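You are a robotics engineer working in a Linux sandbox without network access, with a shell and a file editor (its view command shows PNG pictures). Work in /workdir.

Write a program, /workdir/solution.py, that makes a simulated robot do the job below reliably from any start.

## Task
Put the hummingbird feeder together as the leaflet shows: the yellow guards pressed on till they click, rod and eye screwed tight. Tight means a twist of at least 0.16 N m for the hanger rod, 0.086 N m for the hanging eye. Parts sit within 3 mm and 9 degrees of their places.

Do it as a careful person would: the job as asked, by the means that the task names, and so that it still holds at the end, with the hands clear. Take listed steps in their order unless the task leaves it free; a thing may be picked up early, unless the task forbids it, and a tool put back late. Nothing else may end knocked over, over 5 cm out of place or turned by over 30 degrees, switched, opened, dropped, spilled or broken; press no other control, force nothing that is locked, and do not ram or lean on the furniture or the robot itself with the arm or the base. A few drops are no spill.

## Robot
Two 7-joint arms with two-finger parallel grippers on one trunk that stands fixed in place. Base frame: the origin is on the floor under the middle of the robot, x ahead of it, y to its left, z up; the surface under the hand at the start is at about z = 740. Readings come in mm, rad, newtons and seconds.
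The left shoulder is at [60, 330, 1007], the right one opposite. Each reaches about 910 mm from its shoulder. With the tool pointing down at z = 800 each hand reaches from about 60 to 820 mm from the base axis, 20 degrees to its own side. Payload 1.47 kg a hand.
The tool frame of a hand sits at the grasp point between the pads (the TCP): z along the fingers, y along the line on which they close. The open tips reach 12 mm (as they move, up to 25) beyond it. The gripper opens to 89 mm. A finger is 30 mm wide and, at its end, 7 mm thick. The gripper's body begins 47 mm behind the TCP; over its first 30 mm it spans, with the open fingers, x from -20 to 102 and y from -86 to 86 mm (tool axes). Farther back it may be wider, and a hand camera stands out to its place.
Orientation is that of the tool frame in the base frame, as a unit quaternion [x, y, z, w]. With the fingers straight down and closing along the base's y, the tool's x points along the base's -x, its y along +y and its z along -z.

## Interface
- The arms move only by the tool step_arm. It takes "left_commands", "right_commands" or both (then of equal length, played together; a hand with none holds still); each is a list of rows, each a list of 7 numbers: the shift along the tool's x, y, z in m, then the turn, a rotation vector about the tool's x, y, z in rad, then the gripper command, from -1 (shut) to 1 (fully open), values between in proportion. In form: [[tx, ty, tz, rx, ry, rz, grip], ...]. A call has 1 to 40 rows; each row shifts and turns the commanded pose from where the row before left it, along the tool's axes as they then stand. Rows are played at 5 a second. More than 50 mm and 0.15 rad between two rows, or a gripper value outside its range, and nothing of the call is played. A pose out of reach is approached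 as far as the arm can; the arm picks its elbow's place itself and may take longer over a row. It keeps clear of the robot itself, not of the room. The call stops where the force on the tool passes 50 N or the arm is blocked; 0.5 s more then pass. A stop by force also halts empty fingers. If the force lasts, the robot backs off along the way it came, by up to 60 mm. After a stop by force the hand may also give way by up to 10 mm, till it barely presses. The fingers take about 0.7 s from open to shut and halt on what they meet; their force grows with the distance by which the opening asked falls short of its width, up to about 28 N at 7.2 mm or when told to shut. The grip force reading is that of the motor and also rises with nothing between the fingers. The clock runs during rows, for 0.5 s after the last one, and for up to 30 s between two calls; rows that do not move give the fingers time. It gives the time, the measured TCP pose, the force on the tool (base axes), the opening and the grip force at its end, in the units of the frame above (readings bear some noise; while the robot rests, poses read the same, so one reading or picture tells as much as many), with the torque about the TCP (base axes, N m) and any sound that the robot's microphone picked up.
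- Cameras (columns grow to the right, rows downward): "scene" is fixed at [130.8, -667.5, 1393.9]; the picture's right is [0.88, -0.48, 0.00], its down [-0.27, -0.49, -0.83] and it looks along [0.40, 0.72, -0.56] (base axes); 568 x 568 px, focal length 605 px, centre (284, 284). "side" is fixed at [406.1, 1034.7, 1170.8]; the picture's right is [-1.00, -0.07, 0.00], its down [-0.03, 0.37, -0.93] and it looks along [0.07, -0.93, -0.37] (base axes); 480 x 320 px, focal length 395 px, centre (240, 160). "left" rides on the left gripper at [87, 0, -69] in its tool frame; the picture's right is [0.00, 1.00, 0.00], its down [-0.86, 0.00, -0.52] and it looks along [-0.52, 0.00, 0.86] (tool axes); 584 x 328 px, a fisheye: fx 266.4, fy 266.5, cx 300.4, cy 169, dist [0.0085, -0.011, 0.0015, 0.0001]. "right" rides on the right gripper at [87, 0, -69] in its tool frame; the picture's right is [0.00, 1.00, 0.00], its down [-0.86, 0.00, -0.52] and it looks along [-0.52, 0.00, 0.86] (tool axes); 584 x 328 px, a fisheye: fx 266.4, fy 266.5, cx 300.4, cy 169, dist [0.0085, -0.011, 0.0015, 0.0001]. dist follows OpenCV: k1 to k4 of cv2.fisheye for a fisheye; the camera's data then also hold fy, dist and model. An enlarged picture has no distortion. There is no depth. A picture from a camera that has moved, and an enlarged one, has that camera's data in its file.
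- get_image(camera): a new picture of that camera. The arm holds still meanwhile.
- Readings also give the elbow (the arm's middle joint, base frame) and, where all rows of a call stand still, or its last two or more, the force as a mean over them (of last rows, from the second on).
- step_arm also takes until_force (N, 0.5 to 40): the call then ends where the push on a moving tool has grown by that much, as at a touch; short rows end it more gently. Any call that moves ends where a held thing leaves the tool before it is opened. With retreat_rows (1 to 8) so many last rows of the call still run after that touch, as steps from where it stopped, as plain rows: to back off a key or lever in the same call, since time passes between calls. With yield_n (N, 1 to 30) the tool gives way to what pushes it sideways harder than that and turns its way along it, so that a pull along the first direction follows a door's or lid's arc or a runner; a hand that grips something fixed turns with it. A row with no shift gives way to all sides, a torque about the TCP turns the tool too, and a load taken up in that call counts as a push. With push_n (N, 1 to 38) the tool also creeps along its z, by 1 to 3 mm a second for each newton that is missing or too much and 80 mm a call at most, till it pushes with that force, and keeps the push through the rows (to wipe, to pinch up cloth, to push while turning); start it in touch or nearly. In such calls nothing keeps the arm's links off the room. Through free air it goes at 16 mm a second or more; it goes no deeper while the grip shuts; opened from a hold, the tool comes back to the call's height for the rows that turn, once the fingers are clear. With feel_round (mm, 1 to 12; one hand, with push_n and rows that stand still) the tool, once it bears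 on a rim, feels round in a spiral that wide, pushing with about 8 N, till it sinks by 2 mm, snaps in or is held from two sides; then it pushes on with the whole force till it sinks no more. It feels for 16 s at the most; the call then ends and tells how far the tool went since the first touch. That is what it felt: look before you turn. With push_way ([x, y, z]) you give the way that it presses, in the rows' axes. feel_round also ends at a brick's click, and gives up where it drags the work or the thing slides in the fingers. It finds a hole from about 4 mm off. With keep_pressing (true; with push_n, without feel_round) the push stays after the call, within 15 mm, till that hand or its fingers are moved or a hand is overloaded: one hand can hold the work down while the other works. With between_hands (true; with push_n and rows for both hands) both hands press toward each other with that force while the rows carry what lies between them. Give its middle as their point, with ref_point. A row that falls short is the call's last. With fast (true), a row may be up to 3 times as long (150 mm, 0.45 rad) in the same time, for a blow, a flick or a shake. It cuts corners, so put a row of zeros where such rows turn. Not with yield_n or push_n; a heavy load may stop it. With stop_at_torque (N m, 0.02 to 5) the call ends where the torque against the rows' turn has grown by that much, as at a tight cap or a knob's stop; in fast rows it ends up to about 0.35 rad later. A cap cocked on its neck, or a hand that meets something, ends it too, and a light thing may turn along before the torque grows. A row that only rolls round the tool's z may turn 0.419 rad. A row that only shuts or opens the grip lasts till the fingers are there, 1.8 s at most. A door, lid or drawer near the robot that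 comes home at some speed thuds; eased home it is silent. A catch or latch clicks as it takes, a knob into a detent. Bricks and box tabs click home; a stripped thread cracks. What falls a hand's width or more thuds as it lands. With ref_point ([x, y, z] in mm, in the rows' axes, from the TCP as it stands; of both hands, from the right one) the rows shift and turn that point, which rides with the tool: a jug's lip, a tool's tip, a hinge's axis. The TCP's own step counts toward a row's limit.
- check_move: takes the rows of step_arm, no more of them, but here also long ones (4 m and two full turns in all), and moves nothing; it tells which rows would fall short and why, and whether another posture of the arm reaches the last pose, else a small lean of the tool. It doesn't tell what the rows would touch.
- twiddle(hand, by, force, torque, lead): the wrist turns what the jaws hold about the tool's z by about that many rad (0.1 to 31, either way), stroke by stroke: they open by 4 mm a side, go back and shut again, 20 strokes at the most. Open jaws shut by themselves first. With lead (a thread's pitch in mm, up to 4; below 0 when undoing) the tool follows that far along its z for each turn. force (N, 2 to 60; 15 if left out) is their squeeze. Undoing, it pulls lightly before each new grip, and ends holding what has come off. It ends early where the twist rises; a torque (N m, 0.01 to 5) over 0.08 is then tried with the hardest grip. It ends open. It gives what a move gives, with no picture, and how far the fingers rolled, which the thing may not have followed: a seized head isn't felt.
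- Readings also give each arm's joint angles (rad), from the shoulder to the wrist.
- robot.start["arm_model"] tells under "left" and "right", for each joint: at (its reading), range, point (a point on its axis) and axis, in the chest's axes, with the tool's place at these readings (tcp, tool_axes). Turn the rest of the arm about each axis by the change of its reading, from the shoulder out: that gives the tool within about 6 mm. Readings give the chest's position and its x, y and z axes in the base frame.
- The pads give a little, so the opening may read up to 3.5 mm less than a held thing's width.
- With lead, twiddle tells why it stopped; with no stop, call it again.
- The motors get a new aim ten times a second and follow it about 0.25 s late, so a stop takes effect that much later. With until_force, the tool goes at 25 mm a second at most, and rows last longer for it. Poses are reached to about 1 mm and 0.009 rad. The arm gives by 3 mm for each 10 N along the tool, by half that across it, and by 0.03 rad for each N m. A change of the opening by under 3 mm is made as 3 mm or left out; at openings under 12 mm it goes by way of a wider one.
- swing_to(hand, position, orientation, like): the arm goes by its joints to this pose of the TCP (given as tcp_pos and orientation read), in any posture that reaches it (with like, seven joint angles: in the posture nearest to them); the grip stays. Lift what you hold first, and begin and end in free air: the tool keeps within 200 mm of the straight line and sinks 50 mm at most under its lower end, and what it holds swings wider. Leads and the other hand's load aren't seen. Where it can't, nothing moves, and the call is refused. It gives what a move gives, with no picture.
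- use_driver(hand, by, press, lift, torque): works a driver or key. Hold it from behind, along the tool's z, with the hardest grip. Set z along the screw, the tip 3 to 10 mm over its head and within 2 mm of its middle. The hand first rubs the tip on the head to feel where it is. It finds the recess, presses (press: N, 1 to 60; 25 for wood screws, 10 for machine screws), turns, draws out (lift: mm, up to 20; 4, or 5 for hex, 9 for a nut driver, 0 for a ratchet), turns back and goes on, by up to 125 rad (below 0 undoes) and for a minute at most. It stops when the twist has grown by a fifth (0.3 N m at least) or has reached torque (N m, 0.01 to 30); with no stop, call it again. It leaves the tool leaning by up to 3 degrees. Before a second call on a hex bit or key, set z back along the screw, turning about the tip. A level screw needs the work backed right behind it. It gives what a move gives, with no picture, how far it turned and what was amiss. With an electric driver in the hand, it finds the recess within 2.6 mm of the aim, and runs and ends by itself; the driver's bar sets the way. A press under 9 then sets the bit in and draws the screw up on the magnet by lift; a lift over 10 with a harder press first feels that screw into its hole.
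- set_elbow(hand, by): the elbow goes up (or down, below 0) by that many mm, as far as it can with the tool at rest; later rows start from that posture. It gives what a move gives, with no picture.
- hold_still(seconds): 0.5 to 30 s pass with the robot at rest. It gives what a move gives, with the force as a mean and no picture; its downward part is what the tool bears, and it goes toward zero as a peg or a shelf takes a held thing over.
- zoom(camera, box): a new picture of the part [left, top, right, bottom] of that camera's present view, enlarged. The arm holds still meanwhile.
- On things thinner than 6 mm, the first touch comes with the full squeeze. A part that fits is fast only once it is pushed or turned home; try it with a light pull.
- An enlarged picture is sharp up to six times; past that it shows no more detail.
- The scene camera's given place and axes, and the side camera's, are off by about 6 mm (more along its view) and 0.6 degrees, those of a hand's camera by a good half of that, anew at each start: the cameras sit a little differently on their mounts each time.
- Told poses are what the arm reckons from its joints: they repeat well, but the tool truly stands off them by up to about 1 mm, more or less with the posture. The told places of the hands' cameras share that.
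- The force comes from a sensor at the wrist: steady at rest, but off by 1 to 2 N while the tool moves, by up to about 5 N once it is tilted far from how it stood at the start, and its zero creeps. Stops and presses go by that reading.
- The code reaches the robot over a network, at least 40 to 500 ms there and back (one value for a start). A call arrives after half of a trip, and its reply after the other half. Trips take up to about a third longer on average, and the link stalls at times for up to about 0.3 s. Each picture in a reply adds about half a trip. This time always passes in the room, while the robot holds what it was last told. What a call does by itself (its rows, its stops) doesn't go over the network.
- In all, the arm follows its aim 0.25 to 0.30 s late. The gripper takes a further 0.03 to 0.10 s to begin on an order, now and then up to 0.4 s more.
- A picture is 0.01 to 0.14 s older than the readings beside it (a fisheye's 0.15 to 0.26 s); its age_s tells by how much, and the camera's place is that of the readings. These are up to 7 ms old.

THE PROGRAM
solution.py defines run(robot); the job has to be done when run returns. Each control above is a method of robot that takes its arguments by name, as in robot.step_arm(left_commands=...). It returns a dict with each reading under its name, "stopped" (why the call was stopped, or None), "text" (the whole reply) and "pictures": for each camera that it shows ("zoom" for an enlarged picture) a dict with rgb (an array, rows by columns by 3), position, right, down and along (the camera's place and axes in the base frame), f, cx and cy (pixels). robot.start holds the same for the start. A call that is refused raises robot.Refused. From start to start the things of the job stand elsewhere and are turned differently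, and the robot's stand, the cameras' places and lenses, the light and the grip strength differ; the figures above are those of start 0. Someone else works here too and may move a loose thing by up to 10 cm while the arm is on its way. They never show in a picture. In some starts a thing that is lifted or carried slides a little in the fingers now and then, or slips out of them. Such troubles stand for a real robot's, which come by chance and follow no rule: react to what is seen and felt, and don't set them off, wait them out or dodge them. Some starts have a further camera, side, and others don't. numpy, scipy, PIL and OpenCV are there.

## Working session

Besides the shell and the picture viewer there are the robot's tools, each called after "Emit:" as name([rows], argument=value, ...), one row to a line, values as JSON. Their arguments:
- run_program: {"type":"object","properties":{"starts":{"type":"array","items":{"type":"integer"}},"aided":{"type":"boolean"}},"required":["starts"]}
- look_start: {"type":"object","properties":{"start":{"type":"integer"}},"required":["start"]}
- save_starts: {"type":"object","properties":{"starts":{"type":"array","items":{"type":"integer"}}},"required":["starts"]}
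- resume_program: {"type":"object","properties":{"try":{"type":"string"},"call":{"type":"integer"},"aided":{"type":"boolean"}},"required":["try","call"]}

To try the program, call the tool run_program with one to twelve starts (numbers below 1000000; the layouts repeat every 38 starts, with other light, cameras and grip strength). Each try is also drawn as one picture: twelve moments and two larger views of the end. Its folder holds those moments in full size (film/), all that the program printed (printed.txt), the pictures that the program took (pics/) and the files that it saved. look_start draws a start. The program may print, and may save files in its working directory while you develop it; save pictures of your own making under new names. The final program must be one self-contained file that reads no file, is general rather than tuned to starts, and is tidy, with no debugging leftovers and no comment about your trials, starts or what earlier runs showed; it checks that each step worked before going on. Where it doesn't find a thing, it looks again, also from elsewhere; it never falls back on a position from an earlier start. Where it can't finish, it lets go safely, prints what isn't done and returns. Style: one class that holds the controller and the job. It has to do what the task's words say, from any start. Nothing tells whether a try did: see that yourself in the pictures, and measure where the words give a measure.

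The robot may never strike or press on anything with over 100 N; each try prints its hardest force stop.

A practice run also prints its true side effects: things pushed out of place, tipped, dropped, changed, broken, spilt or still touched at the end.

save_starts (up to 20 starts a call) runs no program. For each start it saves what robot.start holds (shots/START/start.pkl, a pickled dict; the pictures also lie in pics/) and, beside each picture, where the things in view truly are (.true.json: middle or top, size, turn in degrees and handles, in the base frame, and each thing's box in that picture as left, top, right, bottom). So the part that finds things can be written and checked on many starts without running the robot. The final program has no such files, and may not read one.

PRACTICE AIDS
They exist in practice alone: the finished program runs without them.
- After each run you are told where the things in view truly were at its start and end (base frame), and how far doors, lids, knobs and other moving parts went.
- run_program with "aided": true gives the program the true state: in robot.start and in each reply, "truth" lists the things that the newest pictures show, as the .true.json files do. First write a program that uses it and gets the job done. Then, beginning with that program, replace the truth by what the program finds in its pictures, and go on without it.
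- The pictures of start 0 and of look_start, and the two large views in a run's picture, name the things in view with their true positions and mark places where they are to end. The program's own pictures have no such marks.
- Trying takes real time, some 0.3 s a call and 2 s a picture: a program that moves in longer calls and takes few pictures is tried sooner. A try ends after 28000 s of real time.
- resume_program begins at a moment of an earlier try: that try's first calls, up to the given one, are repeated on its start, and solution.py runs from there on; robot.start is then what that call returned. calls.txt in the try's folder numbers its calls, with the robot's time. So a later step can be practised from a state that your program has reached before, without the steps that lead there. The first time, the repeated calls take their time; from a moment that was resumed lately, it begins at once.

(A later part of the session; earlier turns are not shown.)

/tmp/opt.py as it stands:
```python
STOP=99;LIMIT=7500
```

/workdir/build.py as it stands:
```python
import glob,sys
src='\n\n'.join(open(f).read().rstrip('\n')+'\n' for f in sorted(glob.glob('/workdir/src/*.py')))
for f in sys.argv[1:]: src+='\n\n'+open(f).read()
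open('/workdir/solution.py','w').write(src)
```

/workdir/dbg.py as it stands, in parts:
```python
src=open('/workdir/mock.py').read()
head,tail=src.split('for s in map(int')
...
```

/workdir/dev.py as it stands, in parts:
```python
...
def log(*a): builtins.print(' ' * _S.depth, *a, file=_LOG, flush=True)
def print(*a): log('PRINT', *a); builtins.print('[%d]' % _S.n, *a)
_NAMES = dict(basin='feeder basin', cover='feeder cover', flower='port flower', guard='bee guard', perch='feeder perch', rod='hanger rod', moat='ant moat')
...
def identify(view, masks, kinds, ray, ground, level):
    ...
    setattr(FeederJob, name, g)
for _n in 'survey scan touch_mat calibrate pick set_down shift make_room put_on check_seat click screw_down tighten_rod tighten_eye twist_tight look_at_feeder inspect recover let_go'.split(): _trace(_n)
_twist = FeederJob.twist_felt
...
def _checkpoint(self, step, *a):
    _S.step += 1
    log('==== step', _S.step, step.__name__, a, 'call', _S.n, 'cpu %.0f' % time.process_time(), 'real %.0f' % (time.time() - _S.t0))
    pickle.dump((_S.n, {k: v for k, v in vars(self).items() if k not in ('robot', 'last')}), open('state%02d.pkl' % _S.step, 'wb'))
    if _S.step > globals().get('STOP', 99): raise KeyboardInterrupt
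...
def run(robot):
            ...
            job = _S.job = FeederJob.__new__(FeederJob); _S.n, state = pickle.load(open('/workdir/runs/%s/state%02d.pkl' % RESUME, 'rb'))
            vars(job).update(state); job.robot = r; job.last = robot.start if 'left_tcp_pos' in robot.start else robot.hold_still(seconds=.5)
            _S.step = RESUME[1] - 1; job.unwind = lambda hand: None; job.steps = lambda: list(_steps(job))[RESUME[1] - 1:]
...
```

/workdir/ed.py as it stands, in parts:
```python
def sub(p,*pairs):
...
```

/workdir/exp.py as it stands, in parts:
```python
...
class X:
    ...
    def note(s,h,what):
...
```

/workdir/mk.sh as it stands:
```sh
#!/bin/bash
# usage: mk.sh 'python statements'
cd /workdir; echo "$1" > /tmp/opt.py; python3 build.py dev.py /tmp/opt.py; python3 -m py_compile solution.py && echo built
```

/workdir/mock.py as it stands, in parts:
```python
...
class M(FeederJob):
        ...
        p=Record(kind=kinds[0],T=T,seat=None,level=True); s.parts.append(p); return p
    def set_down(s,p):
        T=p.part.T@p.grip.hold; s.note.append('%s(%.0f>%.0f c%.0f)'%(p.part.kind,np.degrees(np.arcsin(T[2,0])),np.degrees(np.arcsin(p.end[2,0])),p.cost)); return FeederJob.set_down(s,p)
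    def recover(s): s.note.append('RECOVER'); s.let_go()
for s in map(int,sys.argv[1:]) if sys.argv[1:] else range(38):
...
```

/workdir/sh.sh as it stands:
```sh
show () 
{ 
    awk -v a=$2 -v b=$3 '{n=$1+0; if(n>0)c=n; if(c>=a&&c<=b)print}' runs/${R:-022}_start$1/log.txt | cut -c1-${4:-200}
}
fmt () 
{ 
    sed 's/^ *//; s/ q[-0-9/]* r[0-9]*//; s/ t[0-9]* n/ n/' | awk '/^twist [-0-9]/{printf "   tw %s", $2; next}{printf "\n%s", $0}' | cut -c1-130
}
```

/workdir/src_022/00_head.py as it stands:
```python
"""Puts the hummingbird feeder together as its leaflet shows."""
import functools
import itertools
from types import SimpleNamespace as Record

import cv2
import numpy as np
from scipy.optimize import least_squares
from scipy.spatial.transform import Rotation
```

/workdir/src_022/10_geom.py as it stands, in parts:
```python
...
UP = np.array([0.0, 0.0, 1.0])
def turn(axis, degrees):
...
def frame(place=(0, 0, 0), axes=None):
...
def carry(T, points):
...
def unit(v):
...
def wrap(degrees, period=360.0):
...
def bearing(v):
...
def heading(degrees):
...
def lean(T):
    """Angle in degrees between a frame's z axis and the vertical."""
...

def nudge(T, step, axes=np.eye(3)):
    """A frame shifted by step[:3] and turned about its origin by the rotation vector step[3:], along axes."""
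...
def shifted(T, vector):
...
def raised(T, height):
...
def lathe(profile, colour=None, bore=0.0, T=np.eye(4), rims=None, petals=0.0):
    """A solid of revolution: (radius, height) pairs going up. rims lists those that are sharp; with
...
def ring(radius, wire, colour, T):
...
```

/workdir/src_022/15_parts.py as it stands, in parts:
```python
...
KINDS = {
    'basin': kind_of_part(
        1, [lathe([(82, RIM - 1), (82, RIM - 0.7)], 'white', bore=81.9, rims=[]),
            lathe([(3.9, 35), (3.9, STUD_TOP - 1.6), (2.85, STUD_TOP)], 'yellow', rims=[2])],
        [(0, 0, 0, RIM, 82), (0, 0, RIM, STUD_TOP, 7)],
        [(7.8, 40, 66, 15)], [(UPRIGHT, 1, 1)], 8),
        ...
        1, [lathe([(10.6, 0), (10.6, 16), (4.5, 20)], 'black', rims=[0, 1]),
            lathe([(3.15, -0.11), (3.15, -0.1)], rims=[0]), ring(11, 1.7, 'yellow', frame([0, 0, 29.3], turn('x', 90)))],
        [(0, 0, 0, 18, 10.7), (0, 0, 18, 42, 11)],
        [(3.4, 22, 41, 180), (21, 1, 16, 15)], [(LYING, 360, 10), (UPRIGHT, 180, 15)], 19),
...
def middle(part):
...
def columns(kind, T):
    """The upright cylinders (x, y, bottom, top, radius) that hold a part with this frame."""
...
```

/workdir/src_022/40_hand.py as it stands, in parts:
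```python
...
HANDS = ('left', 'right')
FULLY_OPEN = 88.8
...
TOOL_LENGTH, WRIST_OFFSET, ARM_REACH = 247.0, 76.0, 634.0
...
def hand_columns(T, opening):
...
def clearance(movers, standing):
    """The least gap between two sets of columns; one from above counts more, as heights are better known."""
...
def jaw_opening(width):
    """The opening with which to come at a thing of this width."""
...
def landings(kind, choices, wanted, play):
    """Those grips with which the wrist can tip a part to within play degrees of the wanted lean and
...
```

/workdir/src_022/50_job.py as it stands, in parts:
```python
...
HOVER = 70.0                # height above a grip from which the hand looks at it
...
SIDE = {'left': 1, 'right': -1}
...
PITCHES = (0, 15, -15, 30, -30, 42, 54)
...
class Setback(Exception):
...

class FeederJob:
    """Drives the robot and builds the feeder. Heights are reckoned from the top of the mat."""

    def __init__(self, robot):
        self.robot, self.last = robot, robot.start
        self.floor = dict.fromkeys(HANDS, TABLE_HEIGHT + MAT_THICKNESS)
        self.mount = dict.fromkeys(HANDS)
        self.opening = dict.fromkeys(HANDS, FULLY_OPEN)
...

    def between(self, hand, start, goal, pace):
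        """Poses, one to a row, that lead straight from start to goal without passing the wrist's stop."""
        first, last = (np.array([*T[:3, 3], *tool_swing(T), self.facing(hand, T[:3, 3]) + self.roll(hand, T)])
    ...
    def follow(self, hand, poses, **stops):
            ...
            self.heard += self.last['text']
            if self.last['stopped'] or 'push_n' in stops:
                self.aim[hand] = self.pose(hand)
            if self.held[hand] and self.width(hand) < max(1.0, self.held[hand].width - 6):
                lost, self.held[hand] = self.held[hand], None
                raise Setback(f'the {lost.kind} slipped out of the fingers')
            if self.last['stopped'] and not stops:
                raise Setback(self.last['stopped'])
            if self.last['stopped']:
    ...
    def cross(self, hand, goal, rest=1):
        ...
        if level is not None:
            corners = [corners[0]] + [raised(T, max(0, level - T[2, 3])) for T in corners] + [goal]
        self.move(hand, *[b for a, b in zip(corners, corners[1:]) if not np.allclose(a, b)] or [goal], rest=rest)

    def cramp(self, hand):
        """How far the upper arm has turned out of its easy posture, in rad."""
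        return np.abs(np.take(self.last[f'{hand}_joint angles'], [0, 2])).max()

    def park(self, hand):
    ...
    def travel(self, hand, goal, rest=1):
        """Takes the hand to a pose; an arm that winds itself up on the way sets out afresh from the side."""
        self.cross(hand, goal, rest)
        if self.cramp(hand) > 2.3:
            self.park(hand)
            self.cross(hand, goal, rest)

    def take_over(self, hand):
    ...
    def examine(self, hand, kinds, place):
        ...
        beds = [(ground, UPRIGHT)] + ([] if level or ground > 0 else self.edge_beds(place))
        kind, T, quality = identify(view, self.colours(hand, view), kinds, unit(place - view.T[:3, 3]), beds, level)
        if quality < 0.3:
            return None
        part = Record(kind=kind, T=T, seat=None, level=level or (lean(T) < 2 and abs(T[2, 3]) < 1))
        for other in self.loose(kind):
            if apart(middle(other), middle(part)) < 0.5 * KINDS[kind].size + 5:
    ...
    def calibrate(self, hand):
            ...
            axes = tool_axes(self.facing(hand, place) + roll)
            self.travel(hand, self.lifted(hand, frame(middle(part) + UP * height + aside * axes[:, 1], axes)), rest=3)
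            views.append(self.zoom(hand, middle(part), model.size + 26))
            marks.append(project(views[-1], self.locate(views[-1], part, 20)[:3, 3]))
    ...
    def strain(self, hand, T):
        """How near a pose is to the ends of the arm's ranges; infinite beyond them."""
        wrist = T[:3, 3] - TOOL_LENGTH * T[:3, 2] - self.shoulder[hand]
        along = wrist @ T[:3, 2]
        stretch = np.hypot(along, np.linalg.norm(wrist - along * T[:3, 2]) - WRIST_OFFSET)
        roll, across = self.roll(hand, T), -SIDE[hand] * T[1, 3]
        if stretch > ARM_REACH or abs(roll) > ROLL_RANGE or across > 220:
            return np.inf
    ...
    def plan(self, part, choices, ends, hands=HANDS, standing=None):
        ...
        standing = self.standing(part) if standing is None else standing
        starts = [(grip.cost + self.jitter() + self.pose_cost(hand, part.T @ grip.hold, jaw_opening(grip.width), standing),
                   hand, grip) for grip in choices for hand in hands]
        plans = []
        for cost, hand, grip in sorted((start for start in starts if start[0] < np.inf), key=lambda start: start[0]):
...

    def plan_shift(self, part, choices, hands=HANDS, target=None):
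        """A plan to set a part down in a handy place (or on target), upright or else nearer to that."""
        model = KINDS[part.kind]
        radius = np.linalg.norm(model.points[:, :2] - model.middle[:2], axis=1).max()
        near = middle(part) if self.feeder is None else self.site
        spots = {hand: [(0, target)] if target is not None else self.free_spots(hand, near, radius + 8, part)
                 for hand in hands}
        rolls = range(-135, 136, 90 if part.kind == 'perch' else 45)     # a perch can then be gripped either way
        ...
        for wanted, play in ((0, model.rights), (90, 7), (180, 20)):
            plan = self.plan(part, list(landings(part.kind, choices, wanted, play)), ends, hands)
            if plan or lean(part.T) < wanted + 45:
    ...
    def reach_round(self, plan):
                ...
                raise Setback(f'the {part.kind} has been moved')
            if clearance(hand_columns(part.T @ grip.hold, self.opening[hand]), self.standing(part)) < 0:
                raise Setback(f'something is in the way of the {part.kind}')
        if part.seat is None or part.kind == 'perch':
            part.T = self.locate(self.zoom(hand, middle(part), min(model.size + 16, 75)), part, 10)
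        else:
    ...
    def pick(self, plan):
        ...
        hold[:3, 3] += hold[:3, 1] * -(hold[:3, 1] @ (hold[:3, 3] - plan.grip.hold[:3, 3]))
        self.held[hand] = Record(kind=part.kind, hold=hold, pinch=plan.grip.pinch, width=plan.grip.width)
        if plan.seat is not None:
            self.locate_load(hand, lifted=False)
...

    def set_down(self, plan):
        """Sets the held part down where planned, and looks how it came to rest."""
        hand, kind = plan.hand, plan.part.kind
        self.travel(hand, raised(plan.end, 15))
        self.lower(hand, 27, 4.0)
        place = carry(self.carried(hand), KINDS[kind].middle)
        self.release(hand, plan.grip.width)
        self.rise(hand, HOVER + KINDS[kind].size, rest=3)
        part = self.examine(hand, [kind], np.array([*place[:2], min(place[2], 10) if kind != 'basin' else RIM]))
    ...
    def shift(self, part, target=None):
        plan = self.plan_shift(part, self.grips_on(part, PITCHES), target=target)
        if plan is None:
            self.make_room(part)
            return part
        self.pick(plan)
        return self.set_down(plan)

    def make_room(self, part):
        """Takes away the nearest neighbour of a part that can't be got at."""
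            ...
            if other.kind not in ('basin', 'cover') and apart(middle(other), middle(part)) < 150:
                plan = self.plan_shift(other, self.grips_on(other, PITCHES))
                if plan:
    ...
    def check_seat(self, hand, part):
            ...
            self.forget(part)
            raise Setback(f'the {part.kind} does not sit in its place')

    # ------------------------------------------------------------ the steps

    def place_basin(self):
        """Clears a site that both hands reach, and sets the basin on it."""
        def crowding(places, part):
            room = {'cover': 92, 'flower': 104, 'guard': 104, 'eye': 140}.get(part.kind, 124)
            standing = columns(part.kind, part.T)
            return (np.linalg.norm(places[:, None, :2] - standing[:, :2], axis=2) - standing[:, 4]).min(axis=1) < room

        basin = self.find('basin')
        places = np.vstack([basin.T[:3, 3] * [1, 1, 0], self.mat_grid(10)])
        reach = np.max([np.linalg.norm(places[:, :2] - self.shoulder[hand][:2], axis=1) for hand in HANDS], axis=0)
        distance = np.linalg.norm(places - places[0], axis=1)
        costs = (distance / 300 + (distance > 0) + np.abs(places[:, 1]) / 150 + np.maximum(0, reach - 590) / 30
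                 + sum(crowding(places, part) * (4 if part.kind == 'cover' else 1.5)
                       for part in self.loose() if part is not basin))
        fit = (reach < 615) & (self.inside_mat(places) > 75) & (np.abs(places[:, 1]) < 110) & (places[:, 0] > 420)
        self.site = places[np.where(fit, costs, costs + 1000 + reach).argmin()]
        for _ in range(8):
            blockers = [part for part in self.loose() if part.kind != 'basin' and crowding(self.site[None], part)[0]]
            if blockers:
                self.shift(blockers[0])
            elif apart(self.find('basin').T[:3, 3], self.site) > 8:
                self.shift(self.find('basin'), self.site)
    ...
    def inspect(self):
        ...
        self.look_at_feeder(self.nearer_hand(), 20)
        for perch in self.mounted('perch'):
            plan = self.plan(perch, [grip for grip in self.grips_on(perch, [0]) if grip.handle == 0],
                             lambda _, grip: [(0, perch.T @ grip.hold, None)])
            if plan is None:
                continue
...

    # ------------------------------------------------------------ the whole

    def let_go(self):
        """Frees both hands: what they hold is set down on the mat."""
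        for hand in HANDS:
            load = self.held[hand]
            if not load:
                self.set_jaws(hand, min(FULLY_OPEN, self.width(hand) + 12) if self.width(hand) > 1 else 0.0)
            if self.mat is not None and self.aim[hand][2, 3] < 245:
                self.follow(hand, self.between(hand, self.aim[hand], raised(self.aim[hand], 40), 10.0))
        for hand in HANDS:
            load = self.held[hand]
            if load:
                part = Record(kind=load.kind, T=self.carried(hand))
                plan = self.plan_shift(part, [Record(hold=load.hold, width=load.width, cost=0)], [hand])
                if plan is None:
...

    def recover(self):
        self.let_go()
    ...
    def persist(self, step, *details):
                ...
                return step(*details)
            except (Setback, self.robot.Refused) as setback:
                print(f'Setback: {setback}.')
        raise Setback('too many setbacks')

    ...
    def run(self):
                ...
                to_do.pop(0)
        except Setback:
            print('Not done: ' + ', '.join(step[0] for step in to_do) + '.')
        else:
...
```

View /workdir/v/fl.png

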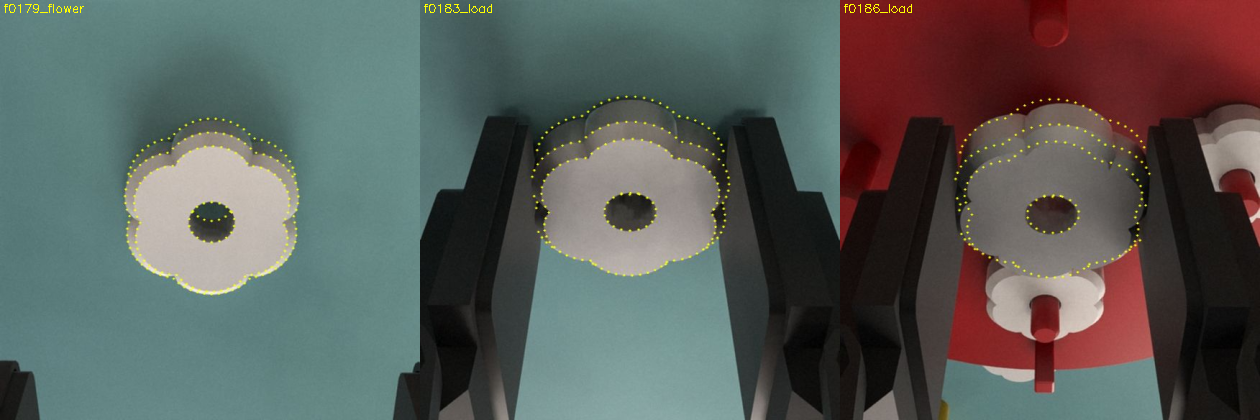

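```bash
cd /workdir && cat > /tmp/e1.py <<'E'
from ed import sub
sub('00_head.py', 'import functools\n', 'import contextlib\nimport functools\n')
sub('15_parts.py', """            lathe([(3.15, -0.11), (3.15, -0.1)], rims=[0]), ring(11, 1.7, 'yellow', frame([0, 0, 29.3], turn('x', 90)))],""",
"""            lathe([(3.15, -0.11), (3.15, -0.1)], rims=[0]),
            ring(11, 1.7, 'yellow', frame([0, 0, 29.3], turn('x', 90)))],""")
sub('50_job.py',
'''class FeederJob:
''', '''class OutOfReach(Setback):
    """An arm came to the end of one of its ranges."""


class FeederJob:
''',
'''            if self.last['stopped'] or 'push_n' in stops:
                self.aim[hand] = self.pose(hand)
''', '''            short = 'out of reach' in self.last['text']
            if short or self.last['stopped'] or 'push_n' in stops:
                self.aim[hand] = self.pose(hand)
''',
'''            if self.last['stopped'] and not stops:
''', '''            if short:
                raise OutOfReach(f'the {hand} arm does not reach its goal')
            if self.last['stopped'] and not stops:
''',
'''    def between(self, hand, start, goal, pace):
''', '''    def stretch(self, hand, T):
        """How far from the shoulder the arm has to reach for a pose."""
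        wrist = T[:3, 3] - TOOL_LENGTH * T[:3, 2] - self.shoulder[hand]
        along = wrist @ T[:3, 2]
        return np.hypot(along, np.linalg.norm(wrist - along * T[:3, 2]) - WRIST_OFFSET)

    def within_reach(self, hand, T):
        """The pose, drawn toward the shoulder as far as it takes for the arm to reach it."""
        while self.stretch(hand, T) > ARM_REACH:
            T = shifted(T, -4 * heading(self.facing(hand, T[:3, 3])))
        return T

    def between(self, hand, start, goal, pace):
''',
'''            corners = [corners[0]] + [raised(T, max(0, level - T[2, 3])) for T in corners] + [goal]
''', '''            corners[1:-1] = [self.within_reach(hand, raised(T, max(0, level - T[2, 3]))) for T in corners]
''',
'''        """How far the upper arm has turned out of its easy posture, in rad."""
        return np.abs(np.take(self.last[f'{hand}_joint angles'], [0, 2])).max()
''', '''        """How far the upper arm has turned out of its easy posture, in rad; a wrist bent over backward counts as 2."""
        angles = self.last[f'{hand}_joint angles']
        return max(abs(angles[0]), abs(angles[2]), 2.0 * (angles[5] < 0.3))
''',
'''        self.cross(hand, goal, rest)
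        if self.cramp(hand) > 2.3:
            self.park(hand)
            self.cross(hand, goal, rest)
''', '''        with contextlib.suppress(OutOfReach):
            self.cross(hand, goal, rest)
            if self.cramp(hand) < 2.3:
                return
        self.park(hand)
        self.cross(hand, goal, rest)
''',
'''        kind, T, quality = identify(view, self.colours(hand, view), kinds, unit(place - view.T[:3, 3]), beds, level)
        if quality < 0.3:
            return None
        part = Record(kind=kind, T=T, seat=None, level=level or (lean(T) < 2 and abs(T[2, 3]) < 1))
''', '''        masks, lens = self.colours(hand, view), view.T[:3, 3]
        kind, T, quality = identify(view, masks, kinds, unit(place - lens), beds, level)
        if quality > 0.3 and lean(T) > 150:     # an underside's edges fit the top too, so try that on the very spot
            kind, T, quality = identify(view, masks, [kind], unit(carry(T, KINDS[kind].middle) - lens), beds, level)
        if quality < 0.3:
            return None
        if not level and lean(T) < 2 and abs(T[2, 3]) < 1:
            T, level = frame([*T[:2, 3], 0], turn('z', bearing(T[:, 0]))), True
        part = Record(kind=kind, T=T, seat=None, level=level)
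''',
'''            self.travel(hand, self.lifted(hand, frame(middle(part) + UP * height + aside * axes[:, 1], axes)), rest=3)
''', '''            stance = self.within_reach(hand, frame(middle(part) + UP * height + aside * axes[:, 1], axes))
            self.travel(hand, self.within_reach(hand, self.lifted(hand, stance)), rest=3)
''',
'''        wrist = T[:3, 3] - TOOL_LENGTH * T[:3, 2] - self.shoulder[hand]
        along = wrist @ T[:3, 2]
        stretch = np.hypot(along, np.linalg.norm(wrist - along * T[:3, 2]) - WRIST_OFFSET)
        roll, across = self.roll(hand, T), -SIDE[hand] * T[1, 3]
''', '''        stretch, roll, across = self.stretch(hand, T), self.roll(hand, T), -SIDE[hand] * T[1, 3]
''',
'''        starts = [(grip.cost + self.jitter() + self.pose_cost(hand, part.T @ grip.hold, jaw_opening(grip.width), standing),
                   hand, grip) for grip in choices for hand in hands]
''', '''        starts = [(self.pose_cost(hand, part.T @ grip.hold, jaw_opening(grip.width), standing)
                   + grip.cost + self.jitter(), hand, grip) for grip in choices for hand in hands]
''',
'''    def plan_shift(self, part, choices, hands=HANDS, target=None):
''', '''    def plan_shift(self, part, target=None):
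''',
'''        model = KINDS[part.kind]
        radius = np.linalg.norm(model.points[:, :2] - model.middle[:2], axis=1).max()
''', '''        model, choices = KINDS[part.kind], self.grips_on(part, PITCHES)
        radius = np.linalg.norm(model.points[:, :2] - model.middle[:2], axis=1).max()
''',
'''self.free_spots(hand, near, radius + 8, part)
                 for hand in hands}''', '''self.free_spots(hand, near, radius + 8, part)
                 for hand in HANDS}''',
'''list(landings(part.kind, choices, wanted, play)), ends, hands)''', '''list(landings(part.kind, choices, wanted, play)), ends)''',
'''        plan = self.plan_shift(part, self.grips_on(part, PITCHES), target=target)
''', '''        plan = self.plan_shift(part, target)
''',
'''self.plan_shift(other, self.grips_on(other, PITCHES))''', '''self.plan_shift(other)''',
'''            if clearance(hand_columns(part.T @ grip.hold, self.opening[hand]), self.standing(part)) < 0:
                raise Setback(f'something is in the way of the {part.kind}')
        if part.seat is None or part.kind == 'perch':
''', '''            movers = [hand_columns(T, self.opening[hand]) for T in (part.T @ grip.hold, plan.end)]
            if plan.seat is None:
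                movers.append(columns(part.kind, plan.end @ np.linalg.inv(grip.hold)))
            if clearance(np.vstack(movers), self.standing(part)) < 0:
                raise Setback(f'something is in the way of the {part.kind}')
        if part.seat is None or part.kind != 'rod':
''',
'''hold=hold, pinch=plan.grip.pinch, width=plan.grip.width)
''', '''hold=hold, pinch=plan.grip.pinch, width=plan.grip.width, origin=part.T)
''',
'''    def set_down(self, plan):
        """Sets the held part down where planned, and looks how it came to rest."""
        hand, kind = plan.hand, plan.part.kind
        self.travel(hand, raised(plan.end, 15))
        self.lower(hand, 27, 4.0)
        place = carry(self.carried(hand), KINDS[kind].middle)
        self.release(hand, plan.grip.width)
''', '''    def set_down(self, hand, pose, play=np.inf):
        """Sets the held part down with the tool in this pose, or up to play above it, and looks how it rests."""
        kind = self.held[hand].kind
        self.travel(hand, raised(pose, 15))
        self.lower(hand, 27, 4.0)
        if self.pose(hand)[2, 3] > pose[2, 3] + play:
            raise Setback(f'something lies where the {kind} is to go')
        place = carry(self.carried(hand), KINDS[kind].middle)
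        self.release(hand, self.held[hand].width)
''',
'''        self.pick(plan)
        return self.set_down(plan)
''', '''        self.pick(plan)
        return self.set_down(plan.hand, plan.end, 3 if part.kind == 'basin' else np.inf)
''',
'''                    self.set_down(plan)
                    return
''', '''                    self.set_down(plan.hand, plan.end)
                    return
''',
'''            raise Setback(f'the {part.kind} does not sit in its place')
''', '''            raise Setback(f'the {part.kind} does not sit in its place')
        if part.kind in ('flower', 'perch') and askew(T, part.T):
            self.straighten(part)

    def straighten(self, part):
        """Looks at a part that can turn on its peg, and turns it back where it has crept round."""
        plan = self.plan(part, [grip for grip in self.grips_on(part, [0]) if grip.handle == 0],
                         lambda _, grip: [(0, part.T @ grip.hold, None)])
        if plan is None:
            return
        hand, grip = plan.hand, plan.grip
        self.take_over(hand)
        self.set_jaws(hand, jaw_opening(grip.width))
        for _ in range(3):
            self.travel(hand, raised(part.T @ grip.hold, HOVER), rest=3)
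            self.locate_feeder(hand, carry(part.T, [-25, 0, 5]), 70)
            if not askew(self.locate(self.zoom(hand, middle(part), 45), part, 5), part.T):
                return
            self.reach_round(plan)
            self.close_on(hand, part, grip.width)
            self.move(hand, self.feeder @ part.seat @ grip.hold)
            self.release(hand, grip.width)
            self.set_feeder(self.feeder)
        self.rise(hand, HOVER)
''')
import re
p='/workdir/src/50_job.py'; s=open(p).read()
a=s.index("        for perch in self.mounted('perch'):\n            plan = self.plan(perch"); b=s.index("    # ------------------------------------------------------------ the whole")
s=s[:a]+"        for perch in self.mounted('perch'):\n            self.straighten(perch)\n\n"+s[b:]
a=s.index("    def let_go(self):"); b=s.index("    def recover(self):")
s=s[:a]+'''    def let_go(self):
        """Frees both hands: what they hold is put back where it was taken from."""
        for hand in HANDS:
            if not self.held[hand]:
                self.set_jaws(hand, min(FULLY_OPEN, self.width(hand) + 12) if self.width(hand) > 1 else 0.0)
            if self.mat is not None and self.aim[hand][2, 3] < 245:
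                with contextlib.suppress(OutOfReach):
                    self.follow(hand, self.between(hand, self.aim[hand], raised(self.aim[hand], 40), 10.0))
        for hand in HANDS:
            if self.held[hand]:
                self.set_down(hand, self.held[hand].origin @ self.held[hand].hold)

'''+s[b:]
open(p,'w').write(s)
sub('10_geom.py', '''def nudge(T, step''', '''def askew(T, wanted):
    """Whether a frame is turned noticeably about the vertical from the wanted one."""
    return abs(wrap(bearing(T[:, 0]) - bearing(wanted[:, 0]))) > 5


def nudge(T, step''')
E
PYTHONPATH=$PYTHONPATH:/workdir python3 /tmp/e1.py && python3 - <<'E'
s=open('/workdir/mock.py').read()
a=s.index("    def set_down(s,p):"); b=s.index("    def recover(s)")
s=s[:a]+"""    def pick(s,p):
        T=p.part.T@p.grip.hold
        if p.seat is None: s.note.append('%s(%.0f>%.0f c%.0f)'%(p.part.kind,np.degrees(np.arcsin(T[2,0])),np.degrees(np.arcsin(p.end[2,0])),p.cost))
        return FeederJob.pick(s,p)
"""+s[b:]
open('/workdir/mock.py','w').write(s)
E
sed -i "s/'survey scan touch_mat/'straighten survey scan touch_mat/" dev.py; awk 'length>120{print FILENAME": "FNR": "length}' src/*.py; (python3 mock.py 0 23 1 & python3 mock.py 35 34 26; wait) 2>&1 | cut -c1-260
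```

```text
The feeder is put together.
35 mat [ 348. -457.] [760. 409.] site [533. -10.] t890 n457 p132 cpu14 reach621 leaf-4 flower(54>54 c19) flower(54>54 c18) perch(-15>-15 c8) perch(-0>-0 c6) tight11 eye(15>15 c8) eye(-15>57 c17) 
The feeder is put together.
0 mat [ 402. -371.] [828. 512.] site [552.  -1.] t886 n456 p132 cpu21 reach633 leaf9 flower(0>0 c5) basin(0>0 c2) flower(15>15 c10) guard(15>15 c8) guard(15>15 c8) tight11 eye(-15>57 c20) 
The feeder is put together.
34 mat [ 392. -533.] [813. 334.] site [472. -73.] t864 n444 p130 cpu18 reach633 leaf2 basin(0>0 c2) flower(-15>-15 c12) perch(30>30 c13) perch(-0>-0 c6) tight12 eye(-15>57 c18) 
The feeder is put together.
26 mat [ 395. -495.] [821. 372.] site [545.  -5.] t936 n477 p136 cpu24 reach633 leaf4 perch(0>0 c7) basin(0>0 c2) flower(15>15 c10) guard(30>30 c12) guard(15>15 c8) perch(15>0 c9) tight11 moat(-15>-15 c9) eye(-30>42 c16) 
The feeder is put together.
23 mat [ 450. -422.] [871. 462.] site [530. -42.] t965 n491 p138 cpu35 reach634 leaf4 perch(0>0 c5) guard(0>0 c6) guard(0>0 c5) basin(15>15 c5) flower(-0>9 c10) flower(30>30 c15) flower(42>42 c17) perch(0>0 c6) tight11 eye(42>-30 c17) 
The feeder is put together.
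1 mat [ 396. -406.] [833. 467.] site [476. 104.] t926 n465 p134 cpu30 reach630 leaf18 moat(0>0 c6) basin(0>0 c2) flower(30>30 c13) guard(-15>-15 c8) guard(54>-15 c15) perch(0>0 c4) tight13 eye(54>-18 c16) 
```

```bash
cd /workdir && ./mk.sh 'STOP=11;LIMIT=1500'
```

```text
built
```

Emit:
run_program(starts=[35,0,4], aided=true)

```text
start 35: the program ran to its end; ended at 298 s after 199 calls; force stops 0; side effects: none; picture: runs/024_start35/film.png
truly, at the start (base frame, mm): feeder basin middle [533.0, -10.0, 780.0], turned 80.0 degrees; feeder cover middle [618.0, 234.0, 758.0], turned -48.0 degrees; port flower middle [407.0, -225.0, 751.0], turned -19.0 degrees; feeder perch middle [364.0, 377.0, 753.0], turned 76.0 degrees; port flower middle [749.0, -114.0, 751.0], turned -62.0 degrees; feeder perch middle [472.0, 430.0, 752.0], turned 129.0 degrees; port flower middle [568.0, -141.0, 751.0], turned 34.0 degrees; feeder perch middle [373.0, 204.0, 753.0], turned 156.0 degrees; port flower middle [757.0, -233.0, 751.0], turned -39.0 degrees; feeder perch middle [732.0, -40.0, 753.0], turned -18.0 degrees; ant moat middle [569.0, -298.0, 758.0], turned -171.0 degrees; bee guard middle [399.0, -151.0, 753.0], turned -105.0 degrees; bee guard middle [678.0, 47.0, 753.0], turned -126.0 degrees; bee guard middle [529.0, -229.0, 753.0], turned -1.0 degrees; bee guard middle [602.0, -452.0, 753.0], turned -86.0 degrees; hanger rod middle [480.0, -310.0, 810.0], turned 0.0 degrees
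truly, at the end (base frame, mm): feeder basin middle [533.0, -9.0, 780.0], turned 80.0 degrees; feeder cover middle [534.0, -8.0, 794.0], turned -44.0 degrees; port flower middle [567.0, -42.0, 791.0], turned -46.0 degrees; feeder perch middle [364.0, 377.0, 753.0], turned 76.0 degrees; port flower middle [749.0, -114.0, 751.0], turned -62.0 degrees; feeder perch middle [472.0, 430.0, 752.0], turned 129.0 degrees; port flower middle [567.0, 26.0, 791.0], turned 136.0 degrees; feeder perch middle [373.0, 204.0, 753.0], turned 156.0 degrees; port flower middle [501.0, -42.0, 791.0], turned 137.0 degrees; feeder perch middle [732.0, -40.0, 753.0], turned -18.0 degrees; ant moat middle [569.0, -298.0, 758.0], turned -171.0 degrees; bee guard middle [399.0, -151.0, 753.0], turned -105.0 degrees; bee guard middle [678.0, 47.0, 753.0], turned -126.0 degrees; bee guard middle [529.0, -229.0, 753.0], turned -1.0 degrees; bee guard middle [602.0, -452.0, 753.0], turned -86.0 degrees; hanger rod middle [480.0, -310.0, 810.0], turned 0.0 degrees

start 0: the program ran to its end; ended at 336 s after 235 calls; force stops 0; side effects: none; picture: runs/024_start0/film.png
truly, at the start (base frame, mm): feeder basin middle [615.0, 76.0, 780.0], turned 96.0 degrees; feeder cover middle [636.0, 305.0, 758.0], turned 159.0 degrees; port flower middle [520.0, -67.0, 751.0], turned -20.0 degrees; feeder perch middle [467.0, 519.0, 753.0], turned 20.0 degrees; port flower middle [647.0, -190.0, 751.0], turned -33.0 degrees; feeder perch middle [460.0, 151.0, 753.0], turned -132.0 degrees; port flower middle [745.0, 6.0, 751.0], turned -46.0 degrees; feeder perch middle [460.0, 349.0, 753.0], turned -88.0 degrees; port flower middle [667.0, -330.0, 751.0], turned -156.0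 degrees; feeder perch middle [598.0, 468.0, 753.0], turned 142.0 degrees; ant moat middle [455.0, -222.0, 758.0], turned -100.0 degrees; bee guard middle [783.0, 145.0, 753.0], turned 19.0 degrees; bee guard middle [435.0, 10.0, 753.0], turned -48.0 degrees; bee guard middle [654.0, -71.0, 753.0], turned 92.0 degrees; bee guard middle [767.0, -188.0, 753.0], turned 157.0 degrees; hanger rod middle [530.0, -210.0, 810.0], turned 0.0 degrees
truly, at the end (base frame, mm): feeder basin middle [552.0, 1.0, 780.0], turned 86.0 degrees; feeder cover middle [552.0, 0.0, 794.0], turned 134.0 degrees; port flower middle [585.0, -34.0, 791.0], turned -46.0 degrees; feeder perch middle [467.0, 519.0, 753.0], turned 20.0 degrees; port flower middle [587.0, 33.0, 791.0], turned 14.0 degrees; feeder perch middle [460.0, 151.0, 753.0], turned -132.0 degrees; port flower middle [745.0, 6.0, 751.0], turned -46.0 degrees; feeder perch middle [460.0, 349.0, 753.0], turned -88.0 degrees; port flower middle [518.0, -32.0, 791.0], turned -106.0 degrees; feeder perch middle [598.0, 468.0, 753.0], turned 142.0 degrees; ant moat middle [455.0, -222.0, 758.0], turned -100.0 degrees; bee guard middle [783.0, 145.0, 753.0], turned 19.0 degrees; bee guard middle [435.0, 10.0, 753.0], turned -48.0 degrees; bee guard middle [654.0, -71.0, 753.0], turned 92.0 degrees; bee guard middle [767.0, -188.0, 753.0], turned 157.0 degrees; hanger rod middle [530.0, -210.0, 810.0], turned 0.0 degrees

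start 4: the program ran to its end; ended at 348 s after 223 calls; force stops 0; side effects: none; picture: runs/024_start4/film.png
truly, at the start (base frame, mm): feeder basin middle [604.0, -60.0, 780.0], turned -90.0 degrees; feeder cover middle [609.0, 165.0, 758.0], turned -70.0 degrees; port flower middle [482.0, -159.0, 751.0], turned -138.0 degrees; feeder perch middle [534.0, 362.0, 753.0], turned -19.0 degrees; port flower middle [434.0, -94.0, 751.0], turned 11.0 degrees; feeder perch middle [402.0, 208.0, 753.0], turned -66.0 degrees; port flower middle [539.0, -373.0, 751.0], turned 22.0 degrees; feeder perch middle [396.0, 348.0, 753.0], turned -113.0 degrees; port flower middle [700.0, -432.0, 751.0], turned -29.0 degrees; feeder perch middle [363.0, 97.0, 753.0], turned 27.0 degrees; ant moat middle [372.0, -225.0, 758.0], turned -17.0 degrees; bee guard middle [368.0, -101.0, 753.0], turned 78.0 degrees; bee guard middle [722.0, 11.0, 753.0], turned -29.0 degrees; bee guard middle [526.0, -233.0, 753.0], turned 8.0 degrees; bee guard middle [728.0, -183.0, 753.0], turned 165.0 degrees; hanger rod middle [480.0, -350.0, 810.0], turned 0.0 degrees
truly, at the end (base frame, mm): feeder basin middle [533.0, -7.0, 780.0], turned -86.0 degrees; feeder cover middle [534.0, -8.0, 794.0], turned -45.0 degrees; port flower middle [567.0, 26.0, 791.0], turned -165.0 degrees; feeder perch middle [534.0, 362.0, 753.0], turned -19.0 degrees; port flower middle [434.0, -94.0, 751.0], turned 11.0 degrees; feeder perch middle [402.0, 208.0, 753.0], turned -66.0 degrees; port flower middle [567.0, -41.0, 791.0], turned 15.0 degrees; feeder perch middle [396.0, 348.0, 753.0], turned -113.0 degrees; port flower middle [501.0, -41.0, 791.0], turned 75.0 degrees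; feeder perch middle [363.0, 97.0, 753.0], turned 27.0 degrees; ant moat middle [372.0, -225.0, 758.0], turned -17.0 degrees; bee guard middle [368.0, -101.0, 753.0], turned 78.0 degrees; bee guard middle [722.0, 11.0, 753.0], turned -29.0 degrees; bee guard middle [526.0, -233.0, 753.0], turned 8.0 degrees; bee guard middle [728.0, -183.0, 753.0], turned 165.0 degrees; hanger rod middle [480.0, -350.0, 810.0], turned 0.0 degrees
```

```bash
cd /workdir; export R=024; . ./sh.sh; grep -n "straighten\|PRINT\|Traceback" runs/024_start*/log.txt | cut -c1-160; n=$(grep -A1 "> straighten" runs/024_start4/log.txt | sed -n 2p | awk '{print $1}'); show 4 $((n-1)) $((n+30)) 170 | sed 's/^ *//; s/ q[-0-9/]* r[0-9]*//; s/ Mz [-0-9.]*//' | cut -c1-130; grep "mount" runs/024_start35/log.txt | tail -1 | cut -c1-200; grep -A30 "> calibrate left" runs/024_start35/log.txt | grep " fit " | cut -c1-150 | head -5
```

```text
runs/024_start4/log.txt:222:  > straighten flower@[567. -40.  40.]
190 fit flower [566.55 -39.87  39.7 ] d [-0.02  0.42  0.  ] yaw 38.8 (-6.5) lean 0.0 share 0.92 flower [567.0, -40.0] y9.0 t0 z[40
> straighten flower@[567. -40.  40.]
191 R t304 n4  [566.4 -40.7 136.2] e [-0.2 -0.4  0.4] y-15 F [-0.1  0.2  0.2] w 45.5 
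192 fit feeder [533.23  -7.17  -0.  ] d [ 0.03  0.03 -0.  ] yaw 45.2 (-0.0) lean 0.0 share 0.67 basin [533.0, -7.0] y-86.0 t0 z[ 0
193 fit flower [566.5  -39.84  39.7 ] d [-0.09  0.42  0.  ] yaw 38.8 (-6.4) lean 0.0 share 0.90 flower [567.0, -40.0] y9.0 t0 z[40
194 R t307 n4  [566.4 -40.7 136.3] e [-0.2 -0.4  0.5] y-15 F [-0.1  0.2  0.1] w 45.5 
195 fit flower [566.49 -39.86  39.7 ] d [-0.11  0.41  0.  ] yaw 38.9 (-6.4) lean 0.0 share 0.94 flower [567.0, -40.0] y9.0 t0 z[40
196 R t309 n5  [565.7 -40.3  78.4] e [-0.8 -0.4 -0. ] y-21 F [-0.1  0.3  0.1] w 45.5 
197 R t310 n3 {'until_force': 5.0} [566.1 -40.1  66.4] e [-0.4 -0.2  0.6] y-21 F [0.2 0.1 0.1] w 45.5 
198 R t312 n1  [566.1 -40.1  66.7] e [-0.4 -0.2  0.9] y-21 F [0.1 0.2 0.2] w 34.8 
199 R t313 n2  [566.6 -41.1  66.6] e [ 0.  -0.8  0.8] y-15 F [0.2 0.1 0.3] w 34.8 
200 R t315 n1  [566.6 -41.   66.6] e [ 0.  -0.7  0.8] y-15 F [0.1 0.2 0.3] w 46.0 
201 R t317 n6  [565.8 -40.7 136.2] e [-0.8 -0.4  0.4] y-15 F [-0.3  0.1  0.8] w 46.0 
202 fit feeder [533.88  -8.03  -0.  ] d [ 0.65 -0.87 -0.  ] yaw 45.0 (-0.3) lean 0.0 share 0.65 cover [534.0, -8.0] y-45.0 t0 z[36
203 fit flower [566.76 -41.21  39.7 ] d [-0.33  0.08  0.  ] yaw 45.3 (+0.3) lean 0.0 share 0.90 flower [567.0, -41.0] y15.0 t0 z[4
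==== step 11 add ('flower', 3) call 203 cpu 35 real 501
> pick plan(right flower cost 3.8 yaw 72 pitch 0 h0 -> [567.  25.  66.] yaw 45 pitch 0)
204 R t322 n14  [ 483.8 -159.5   96.6] e [ 0.1 -0.5  0.5] y72 F [ 0.1  0.  -0.1] w 46.0 
> scan right
206 fit flower [ 482.47 -158.73   -0.  ] d [-1.26  0.27 -0.  ] yaw 12.2 (+0.0) lean 0.0 share 0.87 flower [482.0, -159.0] y-138.0 
207 R t325 n5  [ 482.4 -159.3   39.2] e [-0.1 -0.6  0.5] y72 F [0.  0.2 0.4] w 46.0 
208 R t326 n3 {'until_force': 5.0} [ 482.4 -159.    26.1] e [-0.1 -0.3  0. ] y72 F [ 0.4  0.2 -0.1] w 46.0 
209 R t328 n1  [ 482.6 -159.4   26.5] e [ 0.1 -0.7  0.4] y72 F [0.1 0.2 0.2] w 34.8 
210 fit load [ 482.77 -158.89    5.  ] d [-0.01 -0.07 -0.  ] yaw 12.2 (-0.0) lean 0.0 share 0.93 flower [483.0, -159.0] y-138.0 t0
211 R t330 n3  [ 482.  -159.1   46.7] e [-0.5 -0.4  0.6] y72 F [-0.1  0.1  0.1] w 34.8 
> put_on right .
212 R t333 n13  [553.2  11.1 106.4] e [-0.9 -0.9 -0.1] y45 F [0.  0.3 0.1] w 34.8 
213 fit load [553.6   11.47  84.9 ] d [ 0.   -0.02 -0.  ] yaw -14.7 (+0.0) lean 0.1 share 0.81 flower [554.0, 12.0] y-165.0 t0 z[8
214 fit feeder [533.38  -8.07  -0.  ] d [-0.5  -0.04 -0.  ] yaw 45.0 (+0.1) lean 0.0 share 0.83 cover [534.0, -8.0] y-45.0 t0 z[36
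215 R t336 n2  [565.7  23.6 107.2] e [-0.5 -1.2  0.7] y45 F [0.1 0.1 0.2] w 34.8 
216 R t337 n4  [565.7  24.   91.8] e [-0.5 -0.8  0.6] y45 F [-0.2  0.4 -0.1] w 34.8 
217 R t338 n2  [566.3  24.3  91.7] e [-0.3 -1.1  0.9] y45 F [-0.1  0.2 -0.1] w 34.8 
218 R t339 n2  [565.9  25.4  90.7] e [-0.7 -0.4  0.3] y45 F [-0.3  0.3 -0.1] w 34.8 
219 R t343 n14 {'until_force': 4.0} [566.7  25.4  66.8] e [ 0.1 -0.4  3.4] y45 F [0.  0.2 0.6] w 34.8 stopped in row 14 (right han
220 R t344 n1  [566.7  25.4  66.7] e [ 0.1 -0.4 -0.1] y45 F [-0.1  0.1  0.1] w 46.0 
221 R t346 n6  [565.9  25.4 136.6] e [-0.7 -0.4 -0.2] y45 F [-0.1  0.   0.4] w 46.0 
> check_seat right flower@[567.  25.  40.]
    mount [(array([ 0.72,  3.49, -2.53]), array([-0.33,  0.32, -0.02])), (array([ 1.04,  2.63, -6.92]), array([-0.54, -0.21,  0.48]))] {'left': np.float64(746.0413601349978), 'right': np.float64(745.5
  43 fit perch [381.7  195.11   0.  ] d [-10.31  -7.01   0.  ] yaw 155.3 (-0.1) lean 0.0 share 0.76 perch [373.0, 204.0] y156.0 t0 z[ 0. 15.]
  45 fit perch [389.41 195.22   0.  ] d [-2.59 -6.9   0.  ] yaw 155.2 (-0.2) lean 0.0 share 0.78 perch [373.0, 204.0] y156.0 t0 z[ 0. 15.]
  47 fit perch [390.   199.83   0.  ] d [-2.01 -2.29  0.  ] yaw 155.4 (+0.0) lean 0.0 share 0.91 perch [373.0, 204.0] y156.0 t0 z[ 0. 15.]
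  49 fit perch [388.89 202.42   0.  ] d [-3.12  0.31  0.  ] yaw 155.6 (+0.2) lean 0.0 share 0.80 perch [373.0, 204.0] y156.0 t0 z[ 0. 15.]
  51 fit perch [382.17 203.84   0.  ] d [-9.83  1.73  0.  ] yaw 155.4 (+0.0) lean 0.0 share 0.90 perch [373.0, 204.0] y156.0 t0 z[ 0. 15.]
```

```bash
cd /workdir && cat > /tmp/e2.py <<'E'
from ed import sub
sub('50_job.py',
'''        self.robot, self.last = robot, robot.start
''', '''        self.robot, self.last = robot, robot.start
        self.troubles = (Setback, robot.Refused, ValueError, cv2.error)     # the last two from a baffling picture
''',
'''            except (Setback, self.robot.Refused) as setback:
                print(f'Setback: {setback}.')
''', '''            except self.troubles as setback:
                print(f'Setback: {setback}.')
''',
'''        except Setback:
            print('Not done''', '''        except self.troubles:
            print('Not done''',
'''        except (Setback, self.robot.Refused) as setback:
            print(f'The hands''', '''        except self.troubles as setback:
            print(f'The hands''')
E
PYTHONPATH=$PYTHONPATH:/workdir python3 /tmp/e2.py; sed -i "s/if k not in ('robot', 'last')/if k not in ('robot', 'last', 'troubles')/; s/vars(job).update(state); job.robot = r;/vars(job).update(state); job.robot = r; job.troubles = (Setback, r.Refused, ValueError, cv2.error);/" dev.py; sed -i "s/^def print(\*a): log('PRINT', \*a);/def print(*a): log('PRINT', *a, traceback.format_exc()[-900:] if 'Error' in traceback.format_exc() else '');/" dev.py; python3 mock.py 8 | cut -c1-200; ./mk.sh 'STOP=99;LIMIT=7800'; rm -rf src_025; cp -r src src_025
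```

```text
The feeder is put together.
8 mat [ 346. -412.] [782. 469.] site [526.  28.] t870 n441 p128 cpu16 reach632 leaf13 flower(0>0 c5) basin(0>0 c2) guard(-15>-15 c9) tight11 eye(-15>57 c18) 
built
```

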